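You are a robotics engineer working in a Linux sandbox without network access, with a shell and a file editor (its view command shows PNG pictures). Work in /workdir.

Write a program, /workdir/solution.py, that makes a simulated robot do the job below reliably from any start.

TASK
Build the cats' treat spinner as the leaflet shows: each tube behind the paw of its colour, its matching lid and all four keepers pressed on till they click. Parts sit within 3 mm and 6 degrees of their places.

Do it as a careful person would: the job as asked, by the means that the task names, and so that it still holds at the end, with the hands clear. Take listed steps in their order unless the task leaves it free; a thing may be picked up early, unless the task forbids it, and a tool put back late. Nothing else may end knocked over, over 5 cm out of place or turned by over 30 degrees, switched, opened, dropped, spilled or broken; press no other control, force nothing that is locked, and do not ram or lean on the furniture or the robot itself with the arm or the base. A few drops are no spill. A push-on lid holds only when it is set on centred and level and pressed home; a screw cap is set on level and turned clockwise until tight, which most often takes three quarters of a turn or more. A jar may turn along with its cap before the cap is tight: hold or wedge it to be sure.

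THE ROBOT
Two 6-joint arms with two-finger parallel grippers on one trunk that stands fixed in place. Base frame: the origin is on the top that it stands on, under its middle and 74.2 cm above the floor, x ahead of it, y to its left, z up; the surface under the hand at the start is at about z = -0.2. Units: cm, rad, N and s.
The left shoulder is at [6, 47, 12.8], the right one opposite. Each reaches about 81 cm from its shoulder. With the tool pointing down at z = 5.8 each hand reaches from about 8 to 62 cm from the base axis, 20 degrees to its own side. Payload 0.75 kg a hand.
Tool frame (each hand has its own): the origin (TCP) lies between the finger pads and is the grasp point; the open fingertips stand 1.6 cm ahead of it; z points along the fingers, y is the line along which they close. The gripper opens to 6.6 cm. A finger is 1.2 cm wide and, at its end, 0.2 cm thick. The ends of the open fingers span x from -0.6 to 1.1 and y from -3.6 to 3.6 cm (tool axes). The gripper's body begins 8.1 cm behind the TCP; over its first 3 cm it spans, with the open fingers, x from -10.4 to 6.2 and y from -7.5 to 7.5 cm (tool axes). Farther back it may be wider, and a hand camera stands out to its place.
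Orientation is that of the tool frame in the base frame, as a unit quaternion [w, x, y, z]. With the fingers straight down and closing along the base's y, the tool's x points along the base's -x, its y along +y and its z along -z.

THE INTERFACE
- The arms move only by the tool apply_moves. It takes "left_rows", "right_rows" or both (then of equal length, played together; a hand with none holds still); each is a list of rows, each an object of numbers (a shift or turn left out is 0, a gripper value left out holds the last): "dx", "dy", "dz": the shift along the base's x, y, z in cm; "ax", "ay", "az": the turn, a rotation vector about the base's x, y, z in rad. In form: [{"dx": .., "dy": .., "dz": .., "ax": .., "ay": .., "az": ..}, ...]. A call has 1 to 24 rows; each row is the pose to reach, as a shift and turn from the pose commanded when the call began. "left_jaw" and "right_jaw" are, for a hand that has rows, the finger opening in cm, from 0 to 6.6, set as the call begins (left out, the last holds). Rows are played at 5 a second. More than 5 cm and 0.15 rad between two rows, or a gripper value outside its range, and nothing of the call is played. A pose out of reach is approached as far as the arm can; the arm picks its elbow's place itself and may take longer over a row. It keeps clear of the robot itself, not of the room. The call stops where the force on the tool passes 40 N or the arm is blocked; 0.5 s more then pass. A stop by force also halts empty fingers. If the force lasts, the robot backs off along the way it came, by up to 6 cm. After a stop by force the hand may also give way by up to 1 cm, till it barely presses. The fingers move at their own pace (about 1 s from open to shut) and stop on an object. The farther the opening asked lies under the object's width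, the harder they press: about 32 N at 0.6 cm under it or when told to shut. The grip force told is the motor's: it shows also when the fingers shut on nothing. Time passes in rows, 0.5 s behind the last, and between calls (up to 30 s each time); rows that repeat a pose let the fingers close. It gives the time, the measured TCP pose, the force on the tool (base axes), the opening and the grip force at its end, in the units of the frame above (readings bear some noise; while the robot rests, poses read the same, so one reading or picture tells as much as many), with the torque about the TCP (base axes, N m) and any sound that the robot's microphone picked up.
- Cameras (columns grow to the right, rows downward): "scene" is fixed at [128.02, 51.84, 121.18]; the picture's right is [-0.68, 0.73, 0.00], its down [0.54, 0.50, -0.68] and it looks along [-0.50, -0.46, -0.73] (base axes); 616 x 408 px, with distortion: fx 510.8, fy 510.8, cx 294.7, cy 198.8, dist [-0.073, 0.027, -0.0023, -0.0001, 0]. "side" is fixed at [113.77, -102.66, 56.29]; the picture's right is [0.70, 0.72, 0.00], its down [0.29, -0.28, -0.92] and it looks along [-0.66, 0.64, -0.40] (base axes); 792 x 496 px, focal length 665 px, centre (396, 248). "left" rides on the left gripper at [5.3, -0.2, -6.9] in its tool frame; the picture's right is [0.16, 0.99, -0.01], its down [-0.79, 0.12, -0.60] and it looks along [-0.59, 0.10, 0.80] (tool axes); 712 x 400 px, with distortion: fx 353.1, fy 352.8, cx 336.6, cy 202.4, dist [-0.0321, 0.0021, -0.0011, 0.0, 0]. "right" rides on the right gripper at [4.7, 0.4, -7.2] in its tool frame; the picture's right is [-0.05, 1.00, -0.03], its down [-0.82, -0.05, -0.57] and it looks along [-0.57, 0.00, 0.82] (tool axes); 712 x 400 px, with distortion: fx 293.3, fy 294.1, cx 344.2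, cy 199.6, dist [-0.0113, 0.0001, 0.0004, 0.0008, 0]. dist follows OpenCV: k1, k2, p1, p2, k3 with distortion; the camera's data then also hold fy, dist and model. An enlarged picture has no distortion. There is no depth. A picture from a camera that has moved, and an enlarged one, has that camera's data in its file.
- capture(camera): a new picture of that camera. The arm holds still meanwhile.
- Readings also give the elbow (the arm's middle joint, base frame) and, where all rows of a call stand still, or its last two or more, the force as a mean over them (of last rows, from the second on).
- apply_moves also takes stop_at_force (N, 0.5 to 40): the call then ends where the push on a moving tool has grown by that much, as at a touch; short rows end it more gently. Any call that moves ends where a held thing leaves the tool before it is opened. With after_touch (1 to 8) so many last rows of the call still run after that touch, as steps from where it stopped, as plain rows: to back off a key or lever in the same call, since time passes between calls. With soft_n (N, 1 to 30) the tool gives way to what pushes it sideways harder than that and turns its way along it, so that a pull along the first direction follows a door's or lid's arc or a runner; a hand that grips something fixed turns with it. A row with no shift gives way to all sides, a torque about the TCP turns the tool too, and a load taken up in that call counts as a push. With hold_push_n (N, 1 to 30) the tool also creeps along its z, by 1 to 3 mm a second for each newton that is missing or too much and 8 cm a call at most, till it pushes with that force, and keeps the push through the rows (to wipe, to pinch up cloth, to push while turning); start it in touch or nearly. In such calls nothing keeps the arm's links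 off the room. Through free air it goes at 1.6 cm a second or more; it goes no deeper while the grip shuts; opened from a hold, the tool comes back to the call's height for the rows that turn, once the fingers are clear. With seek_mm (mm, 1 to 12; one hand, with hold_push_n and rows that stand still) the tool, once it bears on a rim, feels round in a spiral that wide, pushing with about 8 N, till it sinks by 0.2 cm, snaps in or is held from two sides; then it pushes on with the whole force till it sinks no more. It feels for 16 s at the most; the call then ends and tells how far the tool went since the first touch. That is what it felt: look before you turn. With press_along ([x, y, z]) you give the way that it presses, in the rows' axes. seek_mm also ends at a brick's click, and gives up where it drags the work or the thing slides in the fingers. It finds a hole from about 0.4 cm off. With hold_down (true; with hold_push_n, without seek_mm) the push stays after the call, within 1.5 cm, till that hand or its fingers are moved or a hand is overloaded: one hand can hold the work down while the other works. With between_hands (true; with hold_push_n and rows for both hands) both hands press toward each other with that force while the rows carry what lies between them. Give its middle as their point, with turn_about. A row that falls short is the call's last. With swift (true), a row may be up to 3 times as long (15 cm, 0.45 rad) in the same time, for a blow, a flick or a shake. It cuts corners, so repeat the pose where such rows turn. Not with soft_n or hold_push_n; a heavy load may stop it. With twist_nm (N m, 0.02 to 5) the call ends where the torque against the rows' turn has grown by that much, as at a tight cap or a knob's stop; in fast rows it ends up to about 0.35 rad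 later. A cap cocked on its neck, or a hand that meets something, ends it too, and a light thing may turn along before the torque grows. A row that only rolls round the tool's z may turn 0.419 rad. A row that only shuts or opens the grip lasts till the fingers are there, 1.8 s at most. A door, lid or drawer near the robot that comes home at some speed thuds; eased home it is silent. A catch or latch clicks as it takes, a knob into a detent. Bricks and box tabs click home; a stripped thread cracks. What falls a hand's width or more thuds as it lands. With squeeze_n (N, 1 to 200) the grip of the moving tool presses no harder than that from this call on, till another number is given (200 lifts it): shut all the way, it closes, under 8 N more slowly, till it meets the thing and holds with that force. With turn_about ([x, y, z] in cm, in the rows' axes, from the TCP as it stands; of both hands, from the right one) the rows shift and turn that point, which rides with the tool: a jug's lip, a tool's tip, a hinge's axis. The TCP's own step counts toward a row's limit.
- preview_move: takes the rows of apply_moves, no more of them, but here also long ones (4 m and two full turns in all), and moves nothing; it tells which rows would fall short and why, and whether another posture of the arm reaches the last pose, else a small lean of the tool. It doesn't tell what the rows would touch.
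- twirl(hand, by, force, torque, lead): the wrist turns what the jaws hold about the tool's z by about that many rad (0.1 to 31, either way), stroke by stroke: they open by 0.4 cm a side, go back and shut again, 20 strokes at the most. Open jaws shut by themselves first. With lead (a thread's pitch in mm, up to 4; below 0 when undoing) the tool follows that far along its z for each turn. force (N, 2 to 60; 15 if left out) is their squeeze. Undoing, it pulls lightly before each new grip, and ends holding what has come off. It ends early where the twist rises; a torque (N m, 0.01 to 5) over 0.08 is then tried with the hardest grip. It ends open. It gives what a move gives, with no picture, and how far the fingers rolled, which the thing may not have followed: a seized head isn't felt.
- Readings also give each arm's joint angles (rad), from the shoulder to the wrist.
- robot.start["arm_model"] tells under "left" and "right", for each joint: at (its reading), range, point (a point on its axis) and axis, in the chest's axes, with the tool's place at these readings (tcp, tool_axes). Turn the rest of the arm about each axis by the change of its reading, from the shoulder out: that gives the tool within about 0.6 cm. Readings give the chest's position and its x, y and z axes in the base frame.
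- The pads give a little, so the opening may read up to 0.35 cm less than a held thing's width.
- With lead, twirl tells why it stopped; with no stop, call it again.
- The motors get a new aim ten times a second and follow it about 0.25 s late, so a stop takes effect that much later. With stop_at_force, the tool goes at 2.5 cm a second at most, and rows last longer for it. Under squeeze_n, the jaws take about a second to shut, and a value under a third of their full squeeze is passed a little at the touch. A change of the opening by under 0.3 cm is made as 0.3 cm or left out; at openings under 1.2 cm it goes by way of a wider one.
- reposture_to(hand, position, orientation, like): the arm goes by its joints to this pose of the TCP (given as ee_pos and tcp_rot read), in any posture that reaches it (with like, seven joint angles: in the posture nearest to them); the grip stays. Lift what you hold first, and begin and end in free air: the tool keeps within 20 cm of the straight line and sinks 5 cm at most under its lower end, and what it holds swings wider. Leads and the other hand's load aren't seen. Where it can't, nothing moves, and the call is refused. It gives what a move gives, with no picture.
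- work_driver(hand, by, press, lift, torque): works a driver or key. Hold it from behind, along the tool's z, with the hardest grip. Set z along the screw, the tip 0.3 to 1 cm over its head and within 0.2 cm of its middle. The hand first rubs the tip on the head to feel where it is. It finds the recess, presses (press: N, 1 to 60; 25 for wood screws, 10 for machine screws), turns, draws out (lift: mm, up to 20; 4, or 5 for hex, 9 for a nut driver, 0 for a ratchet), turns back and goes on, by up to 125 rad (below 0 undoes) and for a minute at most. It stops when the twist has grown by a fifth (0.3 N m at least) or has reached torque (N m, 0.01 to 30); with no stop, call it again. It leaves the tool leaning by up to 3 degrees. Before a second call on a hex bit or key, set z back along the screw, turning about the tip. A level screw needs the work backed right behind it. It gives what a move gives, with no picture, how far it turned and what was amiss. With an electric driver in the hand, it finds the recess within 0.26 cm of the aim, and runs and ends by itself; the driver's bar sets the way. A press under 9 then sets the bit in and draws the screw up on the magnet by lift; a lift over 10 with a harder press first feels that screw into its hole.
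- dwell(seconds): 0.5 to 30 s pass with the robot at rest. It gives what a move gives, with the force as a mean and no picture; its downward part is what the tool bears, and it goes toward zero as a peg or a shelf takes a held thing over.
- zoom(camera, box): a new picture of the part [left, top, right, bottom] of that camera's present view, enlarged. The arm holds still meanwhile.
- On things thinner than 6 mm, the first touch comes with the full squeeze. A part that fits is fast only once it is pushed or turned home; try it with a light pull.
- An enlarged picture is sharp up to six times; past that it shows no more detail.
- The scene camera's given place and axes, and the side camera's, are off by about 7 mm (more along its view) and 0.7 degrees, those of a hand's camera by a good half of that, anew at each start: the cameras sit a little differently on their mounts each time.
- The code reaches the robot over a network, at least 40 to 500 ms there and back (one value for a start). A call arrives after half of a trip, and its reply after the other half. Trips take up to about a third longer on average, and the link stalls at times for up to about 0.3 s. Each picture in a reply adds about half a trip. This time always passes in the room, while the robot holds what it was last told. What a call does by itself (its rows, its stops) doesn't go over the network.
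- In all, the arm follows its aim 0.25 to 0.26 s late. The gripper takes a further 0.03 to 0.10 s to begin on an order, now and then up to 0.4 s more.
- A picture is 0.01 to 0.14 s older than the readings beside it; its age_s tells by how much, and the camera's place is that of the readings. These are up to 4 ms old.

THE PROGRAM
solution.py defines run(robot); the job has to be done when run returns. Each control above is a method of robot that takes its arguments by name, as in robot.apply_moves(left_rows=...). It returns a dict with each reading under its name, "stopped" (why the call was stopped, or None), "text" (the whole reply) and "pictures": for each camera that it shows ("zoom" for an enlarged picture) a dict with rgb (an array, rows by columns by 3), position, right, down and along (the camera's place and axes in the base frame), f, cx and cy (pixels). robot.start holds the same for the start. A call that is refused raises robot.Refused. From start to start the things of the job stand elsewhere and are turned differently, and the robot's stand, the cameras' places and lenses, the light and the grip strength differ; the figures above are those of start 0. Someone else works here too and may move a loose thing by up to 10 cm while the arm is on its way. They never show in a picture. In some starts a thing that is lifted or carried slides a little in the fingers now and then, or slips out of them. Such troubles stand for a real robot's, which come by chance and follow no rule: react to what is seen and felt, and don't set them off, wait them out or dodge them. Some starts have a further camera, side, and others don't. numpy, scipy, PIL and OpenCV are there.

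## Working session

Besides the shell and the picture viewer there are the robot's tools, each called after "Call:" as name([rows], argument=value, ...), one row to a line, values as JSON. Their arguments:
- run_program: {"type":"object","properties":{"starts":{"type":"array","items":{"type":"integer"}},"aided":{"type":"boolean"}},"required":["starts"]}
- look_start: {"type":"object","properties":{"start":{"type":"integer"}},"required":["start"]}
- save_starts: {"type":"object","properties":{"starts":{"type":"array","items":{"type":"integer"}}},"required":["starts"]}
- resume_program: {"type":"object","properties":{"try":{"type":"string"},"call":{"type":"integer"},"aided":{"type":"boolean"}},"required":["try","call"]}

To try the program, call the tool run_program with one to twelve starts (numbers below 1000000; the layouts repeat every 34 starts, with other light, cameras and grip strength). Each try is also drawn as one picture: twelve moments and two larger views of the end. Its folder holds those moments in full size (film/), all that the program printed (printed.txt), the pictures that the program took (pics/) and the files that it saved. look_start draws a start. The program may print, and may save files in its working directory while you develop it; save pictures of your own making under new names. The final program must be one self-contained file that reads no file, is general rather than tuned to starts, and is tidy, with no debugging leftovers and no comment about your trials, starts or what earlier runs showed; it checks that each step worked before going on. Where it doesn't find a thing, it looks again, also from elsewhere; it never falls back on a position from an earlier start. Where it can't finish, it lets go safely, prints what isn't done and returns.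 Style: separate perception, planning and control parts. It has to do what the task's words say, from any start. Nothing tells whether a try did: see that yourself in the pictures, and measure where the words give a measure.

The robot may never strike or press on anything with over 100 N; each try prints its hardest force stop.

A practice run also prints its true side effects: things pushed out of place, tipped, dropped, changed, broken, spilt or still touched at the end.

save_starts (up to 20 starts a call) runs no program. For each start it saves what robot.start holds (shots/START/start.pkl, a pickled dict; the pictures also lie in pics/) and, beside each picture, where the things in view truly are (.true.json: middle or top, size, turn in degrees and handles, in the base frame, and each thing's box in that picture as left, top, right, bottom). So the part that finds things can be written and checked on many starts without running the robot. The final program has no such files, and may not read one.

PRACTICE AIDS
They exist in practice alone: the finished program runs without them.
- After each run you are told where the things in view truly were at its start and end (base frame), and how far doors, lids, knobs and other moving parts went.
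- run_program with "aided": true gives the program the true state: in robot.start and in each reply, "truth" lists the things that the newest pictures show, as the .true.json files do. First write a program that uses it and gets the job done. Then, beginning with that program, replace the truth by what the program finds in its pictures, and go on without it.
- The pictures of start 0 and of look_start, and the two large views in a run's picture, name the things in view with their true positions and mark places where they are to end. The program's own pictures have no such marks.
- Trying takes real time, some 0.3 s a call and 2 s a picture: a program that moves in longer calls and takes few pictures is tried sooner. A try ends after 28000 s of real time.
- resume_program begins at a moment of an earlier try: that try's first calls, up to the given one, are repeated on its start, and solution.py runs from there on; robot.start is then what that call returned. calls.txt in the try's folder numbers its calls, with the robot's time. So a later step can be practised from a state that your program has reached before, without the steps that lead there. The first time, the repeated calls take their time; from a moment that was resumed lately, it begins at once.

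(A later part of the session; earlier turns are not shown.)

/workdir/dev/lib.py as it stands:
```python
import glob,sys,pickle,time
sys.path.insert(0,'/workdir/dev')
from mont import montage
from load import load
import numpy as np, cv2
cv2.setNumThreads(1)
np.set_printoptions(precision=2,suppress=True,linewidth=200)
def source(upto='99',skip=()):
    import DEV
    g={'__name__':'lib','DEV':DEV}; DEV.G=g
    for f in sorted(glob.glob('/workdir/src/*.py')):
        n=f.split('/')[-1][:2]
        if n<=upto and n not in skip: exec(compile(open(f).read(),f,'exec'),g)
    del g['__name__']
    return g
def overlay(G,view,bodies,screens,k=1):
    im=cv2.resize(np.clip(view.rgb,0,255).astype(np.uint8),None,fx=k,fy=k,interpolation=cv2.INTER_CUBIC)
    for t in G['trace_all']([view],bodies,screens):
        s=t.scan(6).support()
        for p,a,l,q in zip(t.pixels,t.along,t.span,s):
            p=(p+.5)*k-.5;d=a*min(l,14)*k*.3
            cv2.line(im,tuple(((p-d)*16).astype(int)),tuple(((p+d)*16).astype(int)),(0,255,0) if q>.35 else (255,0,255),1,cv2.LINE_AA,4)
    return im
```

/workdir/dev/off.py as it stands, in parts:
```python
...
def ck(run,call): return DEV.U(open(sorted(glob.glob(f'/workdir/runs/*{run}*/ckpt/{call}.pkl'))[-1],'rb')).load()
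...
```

View /workdir/view/ends.png

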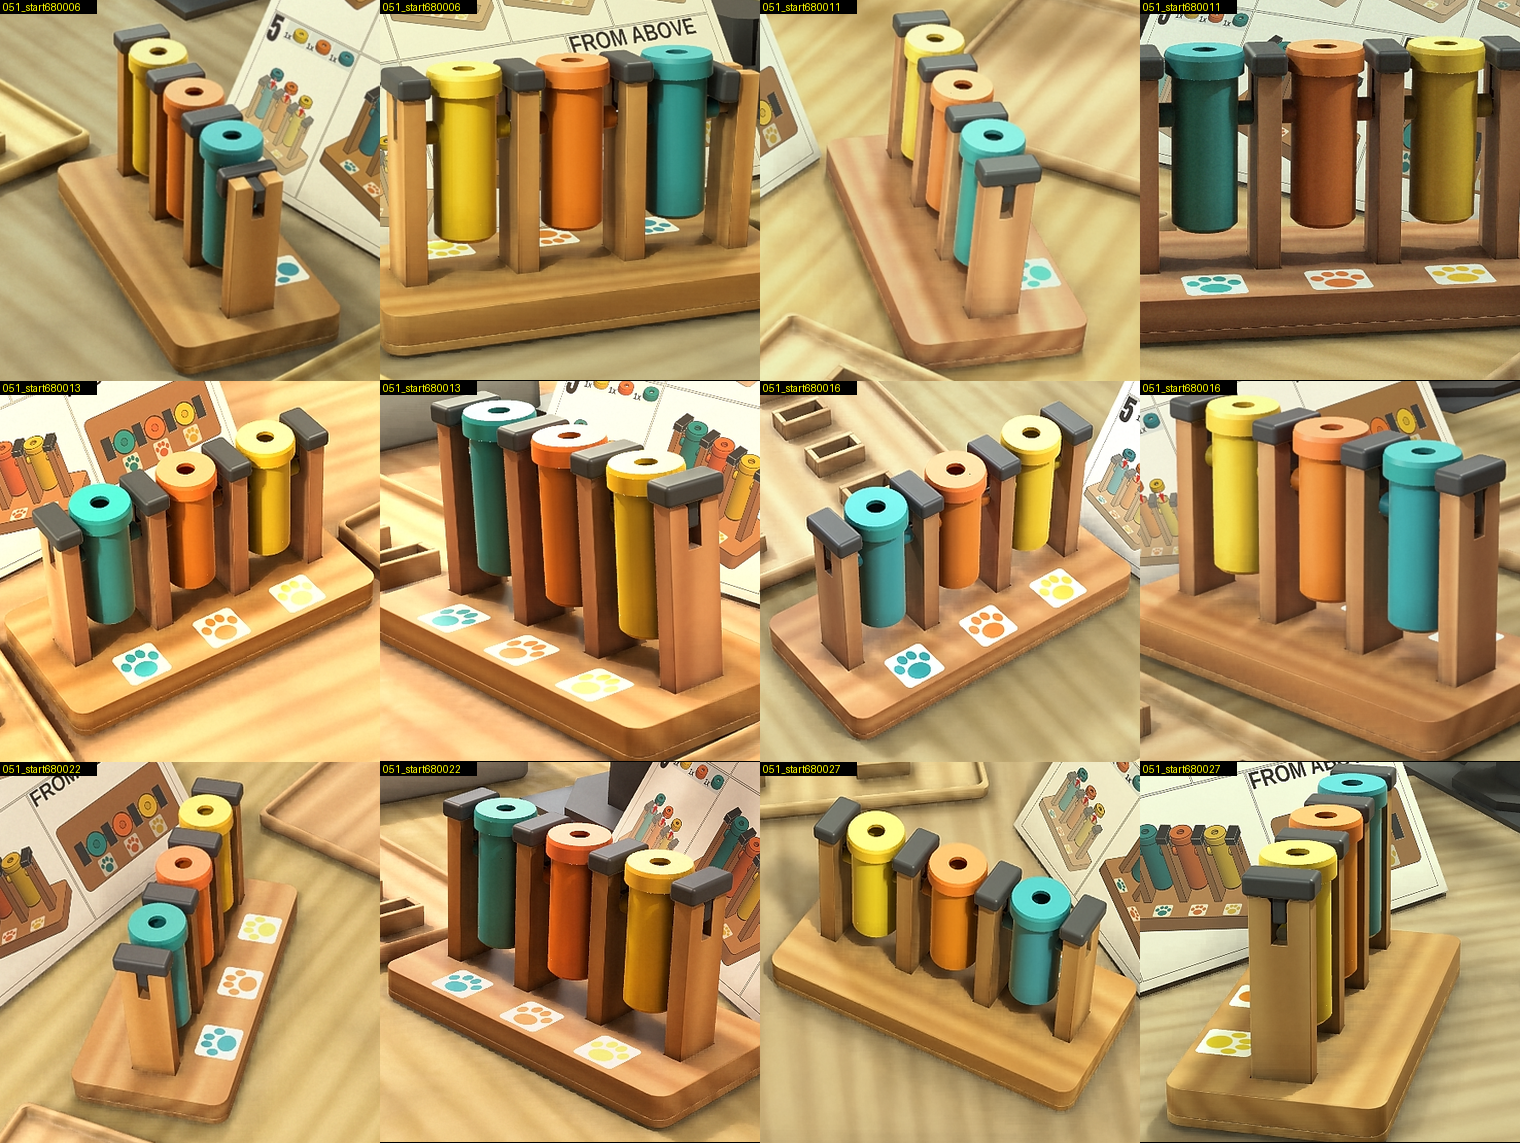

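```bash
cd /workdir/dev; W=230 ./seg 680006 58 82 | cut -c1-200 | head -120
```

```text
 look 58 own .68 tray [.6 .48 .55] keeper [.87 .83 .97]
 width 3.99 4.08 open 6.28
 HANG .01 [. -.04 -.01 .03 -.2 .12]
 look 59 own .64 tray [.56 .52 .7] keeper [.82 .86 .91]
 look 60 own .68 board [.82 .79 .] upright [.81 .79 .69] keeper [.82 .87 .88]
 part-goal [-.03 .14 3.72] [.08 1.21 .68] base lean .21  tilt 1 foot,top [15.95 18.82]
 look 61 own .63 board [.82 .78 .] upright [.78 .76 .7] keeper [.78 .79 .93]
 part-goal [. .01 2.05] [.42 -.35 .2] base lean .19  tilt 1 foot,top [14.22 17.18]
 step [.34 .01 -.55]
 sink [-.01 .02 .07] [1.6, 1.7, 4.6]
 look 62 own .73 board [.84 .76 .] upright [.8 .8 .] keeper [.49 .65 .96]
 part-goal [-.33 .04 -.] [-.12 -2.3 -.18] base lean 1.41  tilt 1 foot,top [12.17 15.14]
 press 30 False [-3.6, -4.2, 32.8] [-.04 -.43 -.15]
 look 63 own .73 board [.77 .79 .] keeper [.68 .72 .98] moved .38
 RELEASED [.42 .02 13.02] .74  tilt 1 foot,top [12.17 15.03]
 look 64 own .65 board [.75 .8 .69] keeper [.67 .73 .89]
 > 457 540.2 apply_moves {'left_rows': 5} [40.9 7.18 15.92] F [-3.4, 4.8, -.1] w .0 stops so far: 1, the hardest at 40 N | stopped in row 4 (left hand): the force on the tool passed its limit at 40 N 
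Trouble: the left arm did not get to the end of its way.
 seated upright [.81 .74] [56.58 94.64] [-.05 .06 -. .12 .58 -.26]
 seated upright [.82 .65] [59.6 80.34] [-.03 .05 . .05 .18 -.58]
 seated upright [.77 .81] [86. 56.4] [-.05 .04 .03 -.11 .25 .07]
 seated upright [.76 .75] [60.9 94.2] [-.09 .02 .01 .14 .11 1.66]
 seated keeper [.58 .76] [43. 39.] [.08 -.08 -.01 .01 -.37 -.29]
 seated tube [.69 .59] [76. 105.2] [. -.06 .02 .22 .06 .42]
 seated tube [.76 .71] [71.4 106.2] [.04 -.02 .01 .02 . -.01]
 seated tube [.73 .71] [70.4 109.64] [-.01 . .03 -.19 .13 -.43]
 look 65 own .65 board [.79 .79 .73] keeper [.67 .76 .8]
 press 30 False [2.6, -1.7, 39.3] [.04 .39 -.09]
 look 66 own .60 board [.79 .79 .52] keeper [.67 .79 .99]
 press 30 False [-1.5, 1.3, 37.2] [-.21 .24 -.08]
GRIP keeper dark right tilt 24.0 w 4.08 [-.51 . 1.81] (0, 0, 0) .26 True
 look 67 own .66 tray [.58 .54 .42] keeper [.89 .93 .93]
 look 68 own .66 tray [.6 .51 .39] keeper [.91 .93 .95]
 width 3.99 4.08 open 6.28
 HANG -.01 [1.01 .17 -.03 .06 -.17 -.88]
 look 69 own .61 tray [.6 .51 .39] keeper [.79 .88 .89]
 look 70 own .65 board [.82 .72 .88] upright [.78 .78 .67] keeper [.8 .83 .77]
 part-goal [.35 -.32 4.15] [-.45 -1.61 1.22] base lean .05  tilt 1 foot,top [16.26 19.23]
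 look 71 own .69 board [.83 .74 .86] upright [.78 .78 .66] keeper [.83 .84 .79]
 part-goal [.35 -.04 2.83] [.94 .11 .32] base lean .06  tilt 1 foot,top [15.03 17.9]
 look 72 own .68 board [.82 .73 .87] upright [.78 .79 .65] keeper [.83 .87 .78]
 part-goal [.15 -.06 2.73] [.54 .75 .66] base lean .04  tilt 1 foot,top [14.93 17.8]
 look 73 own .69 board [.82 .74 .87] upright [.77 .79 .64] keeper [.79 .81 .78]
 part-goal [.08 -.14 2.54] [.13 1.16 .5] base lean .07  tilt 1 foot,top [14.73 17.69]
 look 74 own .68 board [.83 .73 .86] upright [.78 .78 .69] keeper [.8 .76 .81]
 part-goal [.31 -.14 2.69] [.21 .39 .18] base lean .05  tilt 1 foot,top [14.83 17.8]
 look 75 own .69 board [.82 .73 .86] upright [.78 .79 .64] keeper [.79 .78 .76]
 part-goal [.26 -.03 2.48] [.53 .95 .62] base lean .06  tilt 1 foot,top [14.63 17.59]
Trouble: the keeper cannot be lined up with its seat.
 seated upright [.86 .74] [49.31 94.62] [-.02 .06 -.02 .08 .2 -.17]
 seated upright [.81 .71] [53.3 79.52] [-.05 .06 .01 .11 .3 -.25]
 seated upright [.77 .84] [84.4 52.8] [-.02 -.01 .04 -.14 .22 .05]
 seated upright [.76 .81] [60.9 66.86] [. -. . .05 -.14 -.38]
 seated keeper [.61 .75] [43. 40.] [-.03 .03 -.01 -.1 -.13 -.14]
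 seated tube [.66 .61] [76. 105.2] [-.07 -.02 .02 .23 .1 .6]
 seated tube [.85 .72] [44. 105.19] [-.01 -.04 .03 .4 -.14 -.24]
 seated tube [.77 .7] [45.2 111.25] [.02 .02 .04 -.58 .25 -.19]
held .75 [-. .01 -.02 .01 . .]
 look 76 own .66 board [.83 .72 .87] upright [.79 .77 .62] keeper [.78 .81 .79]
 part-goal [.05 -.21 3.53] [.38 .44 .99] base lean .04  tilt 0 foot,top [15.75 18.61]
 look 77 own .69 board [.83 .73 .86] upright [.78 .78 .7] keeper [.84 .86 .79]
 part-goal [.17 -.04 2.69] [.17 -.15 .02] base lean .04  tilt 0 foot,top [14.83 17.8]
 look 78 own .68 board [.83 .74 .85] upright [.78 .79 .66] keeper [.78 .8 .78]
 part-goal [.25 -.09 2.98] [.41 1.03 .81] base lean .06  tilt 1 foot,top [15.14 18.1]
 look 79 own .67 board [.83 .73 .85] upright [.78 .77 .69] keeper [.84 .82 .83]
 part-goal [.32 -.1 3.15] [.07 .21 .49] base lean .06  tilt 0 foot,top [15.34 18.31]
 look 80 own .68 board [.83 .74 .84] upright [.77 .79 .72] keeper [.8 .8 .78]
 part-goal [-.03 -.03 2.36] [.08 .3 .16] base lean .05  tilt 0 foot,top [14.52 17.49]
 step [-.3 .03 .51]
 look 81 own .72 board [.82 .73 .85] upright [.77 .77 .73] keeper [.73 .82 .84]
 part-goal [.28 -.03 1.4] [-.7 -.7 -.15] base lean .06  tilt 1 foot,top [13.5 16.47]
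 BLOCKED [.28 -.03 1.4]
```

```bash
cd /workdir; awk '/look 59 /{p=1} /look 63 /{p=0} p' runs/051_start680006/log.txt | cut -c1-170; echo ......; awk '/look 69 /{p=1} /look 76 /{p=0} p' runs/051_start680006/log.txt | grep -v seated | cut -c1-170; cat dev/x
```

```text
  look 59 c410 t=477 own 0.64 tool [-0.03  0.05 -0.06] tray [0.56 0.52 0.7 ] keeper [0.82 0.86 0.91]
== ckpt 410 t=477 real 771
plan keeper take [inf  0.] (0, 0, 0) put [0.09 0.34] direct 0.37
  route 1 3 [2.23 1.14] 65.66
  look 60 c414 t=483 own 0.68 tool [-0.03 -0.01  0.04] board [0.82 0.79 0.  ] upright [0.81 0.79 0.69] keeper [0.82 0.87 0.88]
  part-goal [-0.03  0.14  3.72] [0.08 1.21 0.68] grip [-0.03 -0.02  0.06 -0.07  0.74  0.22] base lean 0.21 TRUE err [-0.03 -0.05 -0.09] tilt 1 foot,top [15.95 18.82]
  settle 1 [ 0.03  0.04  0.09 -0.4  -0.42  0.06]
  look 61 c419 t=486 own 0.63 tool [-0.06 -0.02  0.  ] board [0.82 0.78 0.  ] upright [0.78 0.76 0.7 ] keeper [0.78 0.79 0.93]
  part-goal [0.   0.01 2.05] [ 0.42 -0.35  0.2 ] grip [-0.03 -0.02  0.06 -0.3   0.84  0.07] base lean 0.19 TRUE err [-0.08 -0.05 -0.06] tilt 1 foot,top [14.22 17.18]
  settle 1 [-0.04 -0.04 -0.02 -0.87 -0.11 -0.07]
  step [ 0.34  0.01 -0.55]
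  sink [-0.01  0.02  0.07] [1.6, 1.7, 4.6]
  look 62 c426 t=492 own 0.73 tool [ 0.06 -0.    0.02] board [0.84 0.76 0.  ] upright [0.8 0.8 0. ] keeper [0.49 0.65 0.96]
  part-goal [-0.33  0.04 -0.  ] [-0.12 -2.3  -0.18] grip [-0.03 -0.01  0.06 -0.07  0.06  0.4 ] base lean 1.41 TRUE err [-0.03 -0.1  -0.09] tilt 1 foot,top [12.17 15.14]
  press 30 False [-3.6, -4.2, 32.8] [-0.04 -0.43 -0.15]
......
  look 69 c533 t=632 own 0.61 tool [-0.11 -0.06 -0.07] tray [0.6  0.51 0.39] keeper [0.79 0.88 0.89]
== ckpt 533 t=632 real 992
plan keeper take [inf  0.] (0, 0, 0) put [0.17 0.13] direct 0.13
  route 1 3 [2.92 1.16] 63.06
   > 534 638.1 apply_moves {'right_rows': 15} [40.19  1.28 19.56] F [1.4, 0.1, 2.1] w 3.99 stops so far: 1, the hardest at 40 N
  look 70 c537 t=638 own 0.65 tool [0.02 0.04 0.05] board [0.82 0.72 0.88] upright [0.78 0.78 0.67] keeper [0.8  0.83 0.77]
  part-goal [ 0.35 -0.32  4.15] [-0.45 -1.61  1.22] grip [ 0.26 -0.02  0.57  0.27 -1.17  0.38] base lean 0.05 TRUE err [-0.03 -0.07 -0.06] tilt 1 foot,top [16.26 19.23]
   > 538 640.7 apply_moves {'right_rows': 5} [39.93  1.28 18.03] F [4.0, 4.5, -0.1] w 3.99 stops so far: 1, the hardest at 40 N
   > 539 641.6 apply_moves {'right_rows': 2} [39.83  1.21 17.88] F [-5.3, -7.5, -2.2] w 3.99 stops so far: 1, the hardest at 40 N
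   > 540 642.8 apply_moves {'right_rows': 2} [39.93  1.29 18.02] F [-4.6, -5.5, -1.4] w 3.99 stops so far: 1, the hardest at 40 N
   > 541 643.8 apply_moves {'right_rows': 2} [39.93  1.31 18.05] F [-2.8, -2.7, -1.1] w 3.99 stops so far: 1, the hardest at 40 N
   > 542 644.8 apply_moves {'right_rows': 2} [39.99  1.23 18.07] F [-4.6, -4.3, -2.8] w 3.99 stops so far: 1, the hardest at 40 N
   > 543 645.8 apply_moves {'right_rows': 2} [39.93  1.43 18.03] F [5.5, 6.0, 2.1] w 3.99 stops so far: 1, the hardest at 40 N
   > 544 646.8 apply_moves {'right_rows': 2} [39.93  1.27 17.96] F [3.0, 2.9, 1.3] w 3.99 stops so far: 1, the hardest at 40 N
   > 545 647.8 apply_moves {'right_rows': 2} [40.06  1.22 18.09] F [-2.5, -2.4, -2.4] w 3.99 stops so far: 1, the hardest at 40 N
   > 546 648.8 apply_moves {'right_rows': 2} [39.93  1.43 18.17] F [1.2, 3.6, 0.6] w 3.99 stops so far: 1, the hardest at 40 N
  settle 7 [-0.1  -0.35 -0.69 -0.08 -0.51 -0.42]
  look 71 c549 t=649 own 0.69 tool [ 0.   -0.01 -0.05] board [0.83 0.74 0.86] upright [0.78 0.78 0.66] keeper [0.83 0.84 0.79]
  part-goal [ 0.35 -0.04  2.83] [0.94 0.11 0.32] grip [ 0.25 -0.01  0.59 -0.1  -0.9   0.6 ] base lean 0.06 TRUE err [-0.11 -0.01 -0.08] tilt 1 foot,top [15.03 17.9 ]
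   > 550 650.9 apply_moves {'right_rows': 3} [40.07  1.25 17.95] F [7.7, 9.0, 1.2] w 3.99 stops so far: 1, the hardest at 40 N
   > 551 651.9 apply_moves {'right_rows': 2} [39.75  1.36 17.87] F [-6.5, -9.0, -2.6] w 3.99 stops so far: 1, the hardest at 40 N
   > 552 652.9 apply_moves {'right_rows': 2} [39.93  1.21 18.09] F [-1.9, -1.8, -0.6] w 3.99 stops so far: 1, the hardest at 40 N
   > 553 653.9 apply_moves {'right_rows': 2} [39.9   1.27 18.17] F [2.3, 3.8, 1.1] w 3.99 stops so far: 1, the hardest at 40 N
   > 554 654.9 apply_moves {'right_rows': 2} [40.    1.28 18.04] F [5.2, 6.6, 2.5] w 3.99 stops so far: 1, the hardest at 40 N
   > 555 656.0 apply_moves {'right_rows': 2} [39.93  1.24 17.65] F [4.6, 6.8, 1.2] w 3.99 stops so far: 1, the hardest at 40 N
   > 556 656.9 apply_moves {'right_rows': 2} [39.85  1.23 17.69] F [2.6, 2.7, -0.1] w 3.99 stops so far: 1, the hardest at 40 N
   > 557 657.9 apply_moves {'right_rows': 2} [39.85  1.18 17.79] F [-2.5, -3.2, -3.4] w 3.99 stops so far: 1, the hardest at 40 N
   > 558 658.9 apply_moves {'right_rows': 2} [39.92  1.24 18.08] F [-3.8, -2.5, 0.2] w 3.99 stops so far: 1, the hardest at 40 N
  settle 7 [-0.11 -0.14 -0.6   0.48 -0.7  -0.67]
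  look 72 c561 t=659 own 0.68 tool [ 0.01  0.01 -0.03] board [0.82 0.73 0.87] upright [0.78 0.79 0.65] keeper [0.83 0.87 0.78]
  part-goal [ 0.15 -0.06  2.73] [0.54 0.75 0.66] grip [ 0.25 -0.01  0.59 -0.06 -0.79  0.59] base lean 0.04 TRUE err [-0.03 -0.02 -0.08] tilt 1 foot,top [14.93 17.8 ]
   > 562 660.9 apply_moves {'right_rows': 2} [39.93  1.15 18.03] F [7.9, 9.7, 1.3] w 3.99 stops so far: 1, the hardest at 40 N
   > 563 661.9 apply_moves {'right_rows': 2} [39.73  1.26 17.95] F [-4.0, -3.1, -0.3] w 3.99 stops so far: 1, the hardest at 40 N
   > 564 662.9 apply_moves {'right_rows': 2} [39.91  1.17 17.82] F [-6.8, -7.2, -3.3] w 3.99 stops so far: 1, the hardest at 40 N
   > 565 663.9 apply_moves {'right_rows': 2} [39.97  1.21 17.93] F [0.3, -0.1, 1.5] w 3.99 stops so far: 1, the hardest at 40 N
   > 566 664.9 apply_moves {'right_rows': 2} [39.94  1.17 17.55] F [5.1, 6.9, 1.7] w 3.99 stops so far: 1, the hardest at 40 N
   > 567 666.0 apply_moves {'right_rows': 2} [39.9   1.18 17.83] F [-3.0, -4.0, -2.3] w 3.99 stops so far: 1, the hardest at 40 N
   > 568 667.0 apply_moves {'right_rows': 2} [39.88  1.24 17.74] F [-6.6, -8.5, -2.9] w 3.99 stops so far: 1, the hardest at 40 N
   > 569 667.9 apply_moves {'right_rows': 2} [39.83  1.24 17.91] F [-0.8, -0.3, -0.4] w 3.99 stops so far: 1, the hardest at 40 N
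   > 570 668.9 apply_moves {'right_rows': 2} [39.97  1.19 17.92] F [-1.5, -3.1, -1.4] w 3.99 stops so far: 1, the hardest at 40 N
  settle 7 [-0.17 -0.07 -0.45  1.11 -0.33 -0.25]
  look 73 c573 t=669 own 0.69 tool [ 0.02  0.01 -0.01] board [0.82 0.74 0.87] upright [0.77 0.79 0.64] keeper [0.79 0.81 0.78]
  part-goal [ 0.08 -0.14  2.54] [0.13 1.16 0.5 ] grip [ 0.24 -0.    0.61 -0.2  -0.76  0.44] base lean 0.07 TRUE err [-0.07  0.   -0.06] tilt 1 foot,top [14.73 17.69]
   > 574 671.0 apply_moves {'right_rows': 2} [39.91  1.31 18.02] F [7.6, 8.8, 1.7] w 3.99 stops so far: 1, the hardest at 40 N
   > 575 672.0 apply_moves {'right_rows': 2} [39.93  1.23 17.83] F [-4.9, -6.7, -1.9] w 3.99 stops so far: 1, the hardest at 40 N
   > 576 673.0 apply_moves {'right_rows': 2} [39.97  1.27 17.96] F [0.3, -0.2, 0.8] w 3.99 stops so far: 1, the hardest at 40 N
   > 577 674.1 apply_moves {'right_rows': 2} [39.87  1.17 18.07] F [-0.6, 0.0, 0.7] w 3.99 stops so far: 1, the hardest at 40 N
   > 578 675.1 apply_moves {'right_rows': 2} [39.89  1.22 17.95] F [-6.6, -7.5, -3.9] w 3.99 stops so far: 1, the hardest at 40 N
   > 579 676.1 apply_moves {'right_rows': 2} [39.87  1.27 18.12] F [-3.5, -3.6, -2.1] w 3.99 stops so far: 1, the hardest at 40 N
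   > 580 677.1 apply_moves {'right_rows': 2} [39.97  1.3  18.53] F [0.3, 1.0, 0.7] w 3.99 stops so far: 1, the hardest at 40 N
   > 581 678.2 apply_moves {'right_rows': 3} [40.    1.39 18.37] F [3.3, 4.4, 1.6] w 3.99 stops so far: 1, the hardest at 40 N
   > 582 679.4 apply_moves {'right_rows': 2} [39.99  1.41 18.07] F [4.1, 3.7, 1.1] w 3.99 stops so far: 1, the hardest at 40 N
  settle 7 [-0.18 -0.31 -0.58  0.54 -0.29 -0.26]
  look 74 c585 t=679 own 0.68 tool [ 0.04  0.   -0.01] board [0.83 0.73 0.86] upright [0.78 0.78 0.69] keeper [0.8  0.76 0.81]
  part-goal [ 0.31 -0.14  2.69] [0.21 0.39 0.18] grip [ 0.23 -0.02  0.61 -0.18 -1.04  0.44] base lean 0.05 TRUE err [-0.02  0.03 -0.12] tilt 1 foot,top [14.83 17.8 ]
   > 586 681.5 apply_moves {'right_rows': 2} [40.    1.31 18.03] F [6.5, 9.4, 1.3] w 3.99 stops so far: 1, the hardest at 40 N
   > 587 682.5 apply_moves {'right_rows': 2} [39.91  1.24 17.79] F [-6.5, -7.0, -3.1] w 3.99 stops so far: 1, the hardest at 40 N
   > 588 683.5 apply_moves {'right_rows': 2} [39.88  1.25 17.89] F [-4.6, -6.8, -1.7] w 3.99 stops so far: 1, the hardest at 40 N
   > 589 684.5 apply_moves {'right_rows': 2} [39.85  1.22 17.89] F [-6.7, -7.9, -3.1] w 3.99 stops so far: 1, the hardest at 40 N
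   > 590 685.5 apply_moves {'right_rows': 2} [39.83  1.3  17.95] F [-2.0, -1.9, -1.9] w 3.99 stops so far: 1, the hardest at 40 N
   > 591 686.5 apply_moves {'right_rows': 2} [39.88  1.25 17.95] F [1.3, 0.6, 0.3] w 3.99 stops so far: 1, the hardest at 40 N
   > 592 687.4 apply_moves {'right_rows': 2} [39.98  1.33 18.26] F [3.1, 4.5, 1.9] w 3.99 stops so far: 1, the hardest at 40 N
   > 593 688.4 apply_moves {'right_rows': 2} [39.95  1.34 18.14] F [2.7, 4.1, 1.1] w 3.99 stops so far: 1, the hardest at 40 N
   > 594 689.4 apply_moves {'right_rows': 2} [39.91  1.37 17.87] F [4.4, 5.3, 1.7] w 3.99 stops so far: 1, the hardest at 40 N
  settle 7 [-0.11 -0.26 -0.39  0.5  -0.62 -0.41]
  look 75 c597 t=689 own 0.69 tool [ 0.02  0.   -0.01] board [0.82 0.73 0.86] upright [0.78 0.79 0.64] keeper [0.79 0.78 0.76]
  part-goal [ 0.26 -0.03  2.48] [0.53 0.95 0.62] grip [ 0.24 -0.    0.62 -0.35 -0.68  0.25] base lean 0.06 TRUE err [-0.04 -0.   -0.03] tilt 1 foot,top [14.63 17.59]
   > 598 691.5 apply_moves {'right_rows': 2} [39.93  1.19 18.01] F [7.2, 9.7, 1.3] w 3.99 stops so far: 1, the hardest at 40 N
   > 599 692.5 apply_moves {'right_rows': 2} [39.91  1.21 17.84] F [-5.9, -7.2, -3.0] w 3.99 stops so far: 1, the hardest at 40 N
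   > 600 693.5 apply_moves {'right_rows': 2} [39.87  1.21 17.88] F [-5.9, -7.1, -2.9] w 3.99 stops so far: 1, the hardest at 40 N
   > 601 694.6 apply_moves {'right_rows': 2} [39.98  1.24 17.97] F [0.2, 0.1, 1.1] w 3.99 stops so far: 1, the hardest at 40 N
   > 602 695.6 apply_moves {'right_rows': 2} [40.01  1.3  18.04] F [3.4, 4.7, 1.9] w 3.99 stops so far: 1, the hardest at 40 N
   > 603 696.5 apply_moves {'right_rows': 2} [39.92  1.23 17.81] F [5.3, 6.4, 1.4] w 3.99 stops so far: 1, the hardest at 40 N
   > 604 697.5 apply_moves {'right_rows': 2} [39.88  1.2  17.78] F [2.7, 4.9, 1.4] w 3.99 stops so far: 1, the hardest at 40 N
   > 605 698.5 apply_moves {'right_rows': 2} [39.89  1.25 17.88] F [-7.1, -8.1, -3.0] w 3.99 stops so far: 1, the hardest at 40 N
   > 606 699.5 apply_moves {'right_rows': 2} [39.98  1.24 17.99] F [3.4, 5.3, 1.8] w 3.99 stops so far: 1, the hardest at 40 N
  settle 7 [-0.17 -0.13 -0.49  0.95 -0.58 -0.38]
Trouble: the keeper cannot be lined up with its seat.
== ckpt 606 t=700 real 1091
   > 607 701.1 dwell {'seconds': 1} [29.77 54.9  32.64] F [3.8, 0.5, 1.9] w 0.0 stops so far: 1, the hardest at 40 N
  route 1 1 [4. 4.] 0.94
   > 608 702.4 apply_moves {'left_rows': 2} [29.91 55.03 32.94] F [-3.5, -0.1, -5.0] w 0.0 stops so far: 1, the hardest at 40 N
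   > 609 704.0 dwell {'seconds': 1} [39.99  1.24 17.99] F [4.2, 5.6, 1.1] w 3.99 stops so far: 1, the hardest at 40 N
held 0.75 [-0.    0.01 -0.02  0.01  0.    0.  ]
== ckpt 618 t=704 real 1106
plan keeper take [inf  0.] (0, 0, 0) put [0.26 0.26] direct 0.35
  route 1 1 [1.04 1.14] 12.29
   > 619 708.9 apply_moves {'right_rows': 2} [40.01  1.08 18.93] F [-0.1, 1.8, -2.7] w 3.99 stops so far: 1, the hardest at 40 N
#!/bin/bash
# run a snippet from stdin with off imported
cd /workdir/dev; (echo "from off import *"; cat) > _x$$.py; python3 _x$$.py "$@"; rm _x$$.py
```

View /workdir/runs/051_start680006/look/074.jpg

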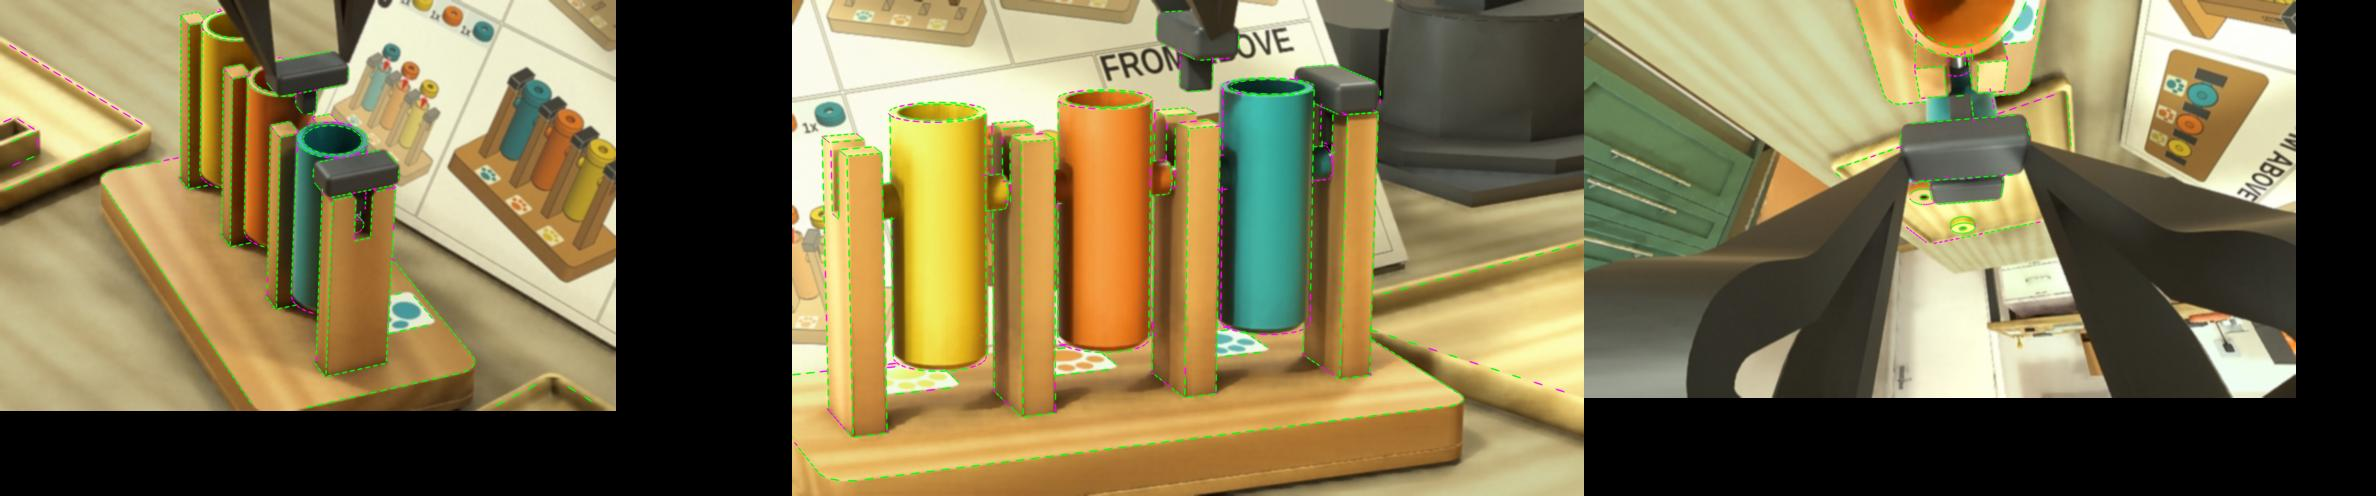

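```bash
cd /workdir/dev; cat off.py | head -40; ./x <<'EOF'
import glob,os
np.set_printoptions(precision=0)
for d in sorted(glob.glob('/workdir/runs/04[4-9]*')+glob.glob('/workdir/runs/05*')):
    cs=sorted(int(os.path.basename(f)[:-4]) for f in glob.glob(d+'/ckpt/*'))
    if not cs: continue
    try: j=ck(os.path.basename(d),606 if '680006' in d else cs[-1])
    except Exception as e: print(d,e); continue
    for s,dr in j.skills.drives.items(): print(os.path.basename(d),s[0],(dr.lags*1e3).round().astype(int).tolist())
EOF
```

```text
import sys,glob,time,pickle; sys.path.insert(0,'/workdir/dev')
import DEV, built
from built import *
from lib import overlay,montage
DEV.G=vars(built)
def ck(run,call): return DEV.U(open(sorted(glob.glob(f'/workdir/runs/*{run}*/ckpt/{call}.pkl'))[-1],'rb')).load()
DEV.patch(built)
def rec(run,k): return DEV.U(open(sorted(glob.glob(f'/workdir/runs/*{run}*/rec/{k}.pkl'))[-1],'rb')).load()
def relook(run,k,prep=None):
    S,h,far,close,loose,DEV.truth=rec(run,k); S.far_views=lambda p:far; h.camera.view=lambda *a,**k:close[0]; h.learn=lambda:0; DEV.looked=lambda *a:0
    prep and prep(S)
    try: S.look(h,None,loose)
    except Trouble as e: print(e)
    return S,h,far+close,loose
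046_start3433 l [[-4, -37, -17, 0, -4, -5], [5, -8, 1, 5, 1, 5]]
046_start3433 r [[-11, -37, -17, -3, -5, -13], [-2, -9, -1, 5, 1, 4]]
047_start3435 l [[-7, -30, -19, -3, -7, -7], [4, -4, -1, 3, 1, 8]]
047_start3435 r [[-9, -30, -22, 1, 0, -11], [0, -3, -2, 7, 3, 2]]
047_start3439 l [[-1, -21, -23, -4, -3, -4], [8, 7, -5, 1, 5, 7]]
047_start3439 r [[-5, -31, -20, -5, -5, -1], [8, -2, 2, 3, -1, 9]]
047_start3458 l [[-3, -36, -19, -5, -4, -5], [4, -9, 0, 1, 1, 3]]
047_start3458 r [[-6, -30, -24, -2, -6, -3], [4, -2, -5, 4, 2, 8]]
047_start3465 l [[-5, -35, -20, -4, -4, -4], [5, -6, -3, 2, 2, 6]]
047_start3465 r [[-4, -35, -18, -1, -5, -8], [3, -7, -1, 4, 2, 4]]
047_start3467 l [[-6, -38, -16, -3, -5, -7], [3, -8, 0, 4, 1, 4]]
047_start3467 r [[-5, -29, -23, 0, 1, -6], [3, 0, -10, 2, 5, 7]]
047_start3488 l [[-6, -32, -26, -3, -1, -11], [2, -4, -6, 4, 5, 6]]
047_start3488 r [[-6, -36, -15, 1, -9, -8], [4, -9, 4, 6, -3, 6]]
048_start3435 l [[-4, -35, -21, -6, -7, -6], [4, -9, 0, 5, 2, 7]]
048_start3435 r [[-6, -29, -19, 1, 0, -6], [5, -2, -5, 5, 3, 5]]
049_start6801 l [[-7, -44, -4, -2, -8, -8], [4, -17, 10, 4, -5, 2]]
049_start6801 r [[-6, -36, -18, -7, -6, -2], [3, -8, 1, 0, 1, 8]]
049_start6805 l [[-4, -36, -20, -5, -6, -6], [7, -7, 0, 2, -1, 5]]
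049_start6805 r [[-8, -37, -15, 0, -4, -9], [4, -9, 5, 5, -2, -1]]
049_start6809 l [[-6, -35, -23, -4, -4, -10], [3, -9, -2, 2, 1, 2]]
049_start6809 r [[-6, -29, -25, -1, 0, -2], [4, -3, -6, 3, 5, 9]]
049_start6812 l [[-6, -35, -19, -2, -8, -8], [3, -11, 1, 5, -1, 1]]
049_start6812 r [[-3, -30, -21, -3, 0, -4], [4, -4, -6, 2, 2, 5]]
049_start6829 l [[-6, -37, -15, -8, -5, -7], [3, -10, -5, 3, 1, 9]]
049_start6829 r [[-7, -35, -18, -4, -4, -5], [6, -6, -1, 4, 1, 9]]
049_start6830 l [[-6, -32, -22, -3, -2, -7], [5, -6, -5, 5, 1, 5]]
049_start6830 r [[-5, -31, -24, -1, -1, -3], [4, -5, -7, 5, 5, 10]]
051_start680006 l [[-2, -31, -19, -4, -6, -4], [7, -7, -1, 3, 3, 4]]
051_start680006 r [[0, -48, -3, -7, -20, 12], [13, -23, 12, 0, -16, 18]]
051_start680011 l [[-4, -34, -20, -2, -7, -2], [5, -6, -1, 3, 1, 6]]
051_start680011 r [[-4, -32, -26, -1, -1, -7], [4, -4, -8, 3, 4, 2]]
051_start680013 l [[-4, -38, -18, -3, -4, -5], [4, -9, -3, 2, 1, 1]]
051_start680013 r [[-5, -36, -18, -3, -1, -6], [3, -10, 0, 5, 0, 4]]
051_start680016 l [[-3, -32, -21, -5, -2, -2], [6, -5, -6, 1, 1, 4]]
051_start680016 r [[-6, -31, -24, -5, -3, -6], [4, -3, -6, 4, 3, 6]]
051_start680022 l [[-5, -35, -15, -5, -3, -5], [4, -10, 2, 2, -2, 7]]
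051_start680022 r [[-6, -34, -21, 3, -4, -9], [1, -6, -2, 8, 2, 0]]
051_start680027 l [[-7, -38, -15, -1, -6, -8], [4, -10, -1, 5, -1, 3]]
051_start680027 r [[-6, -32, -25, -1, -2, -7], [3, -4, -6, 5, 3, 4]]
```

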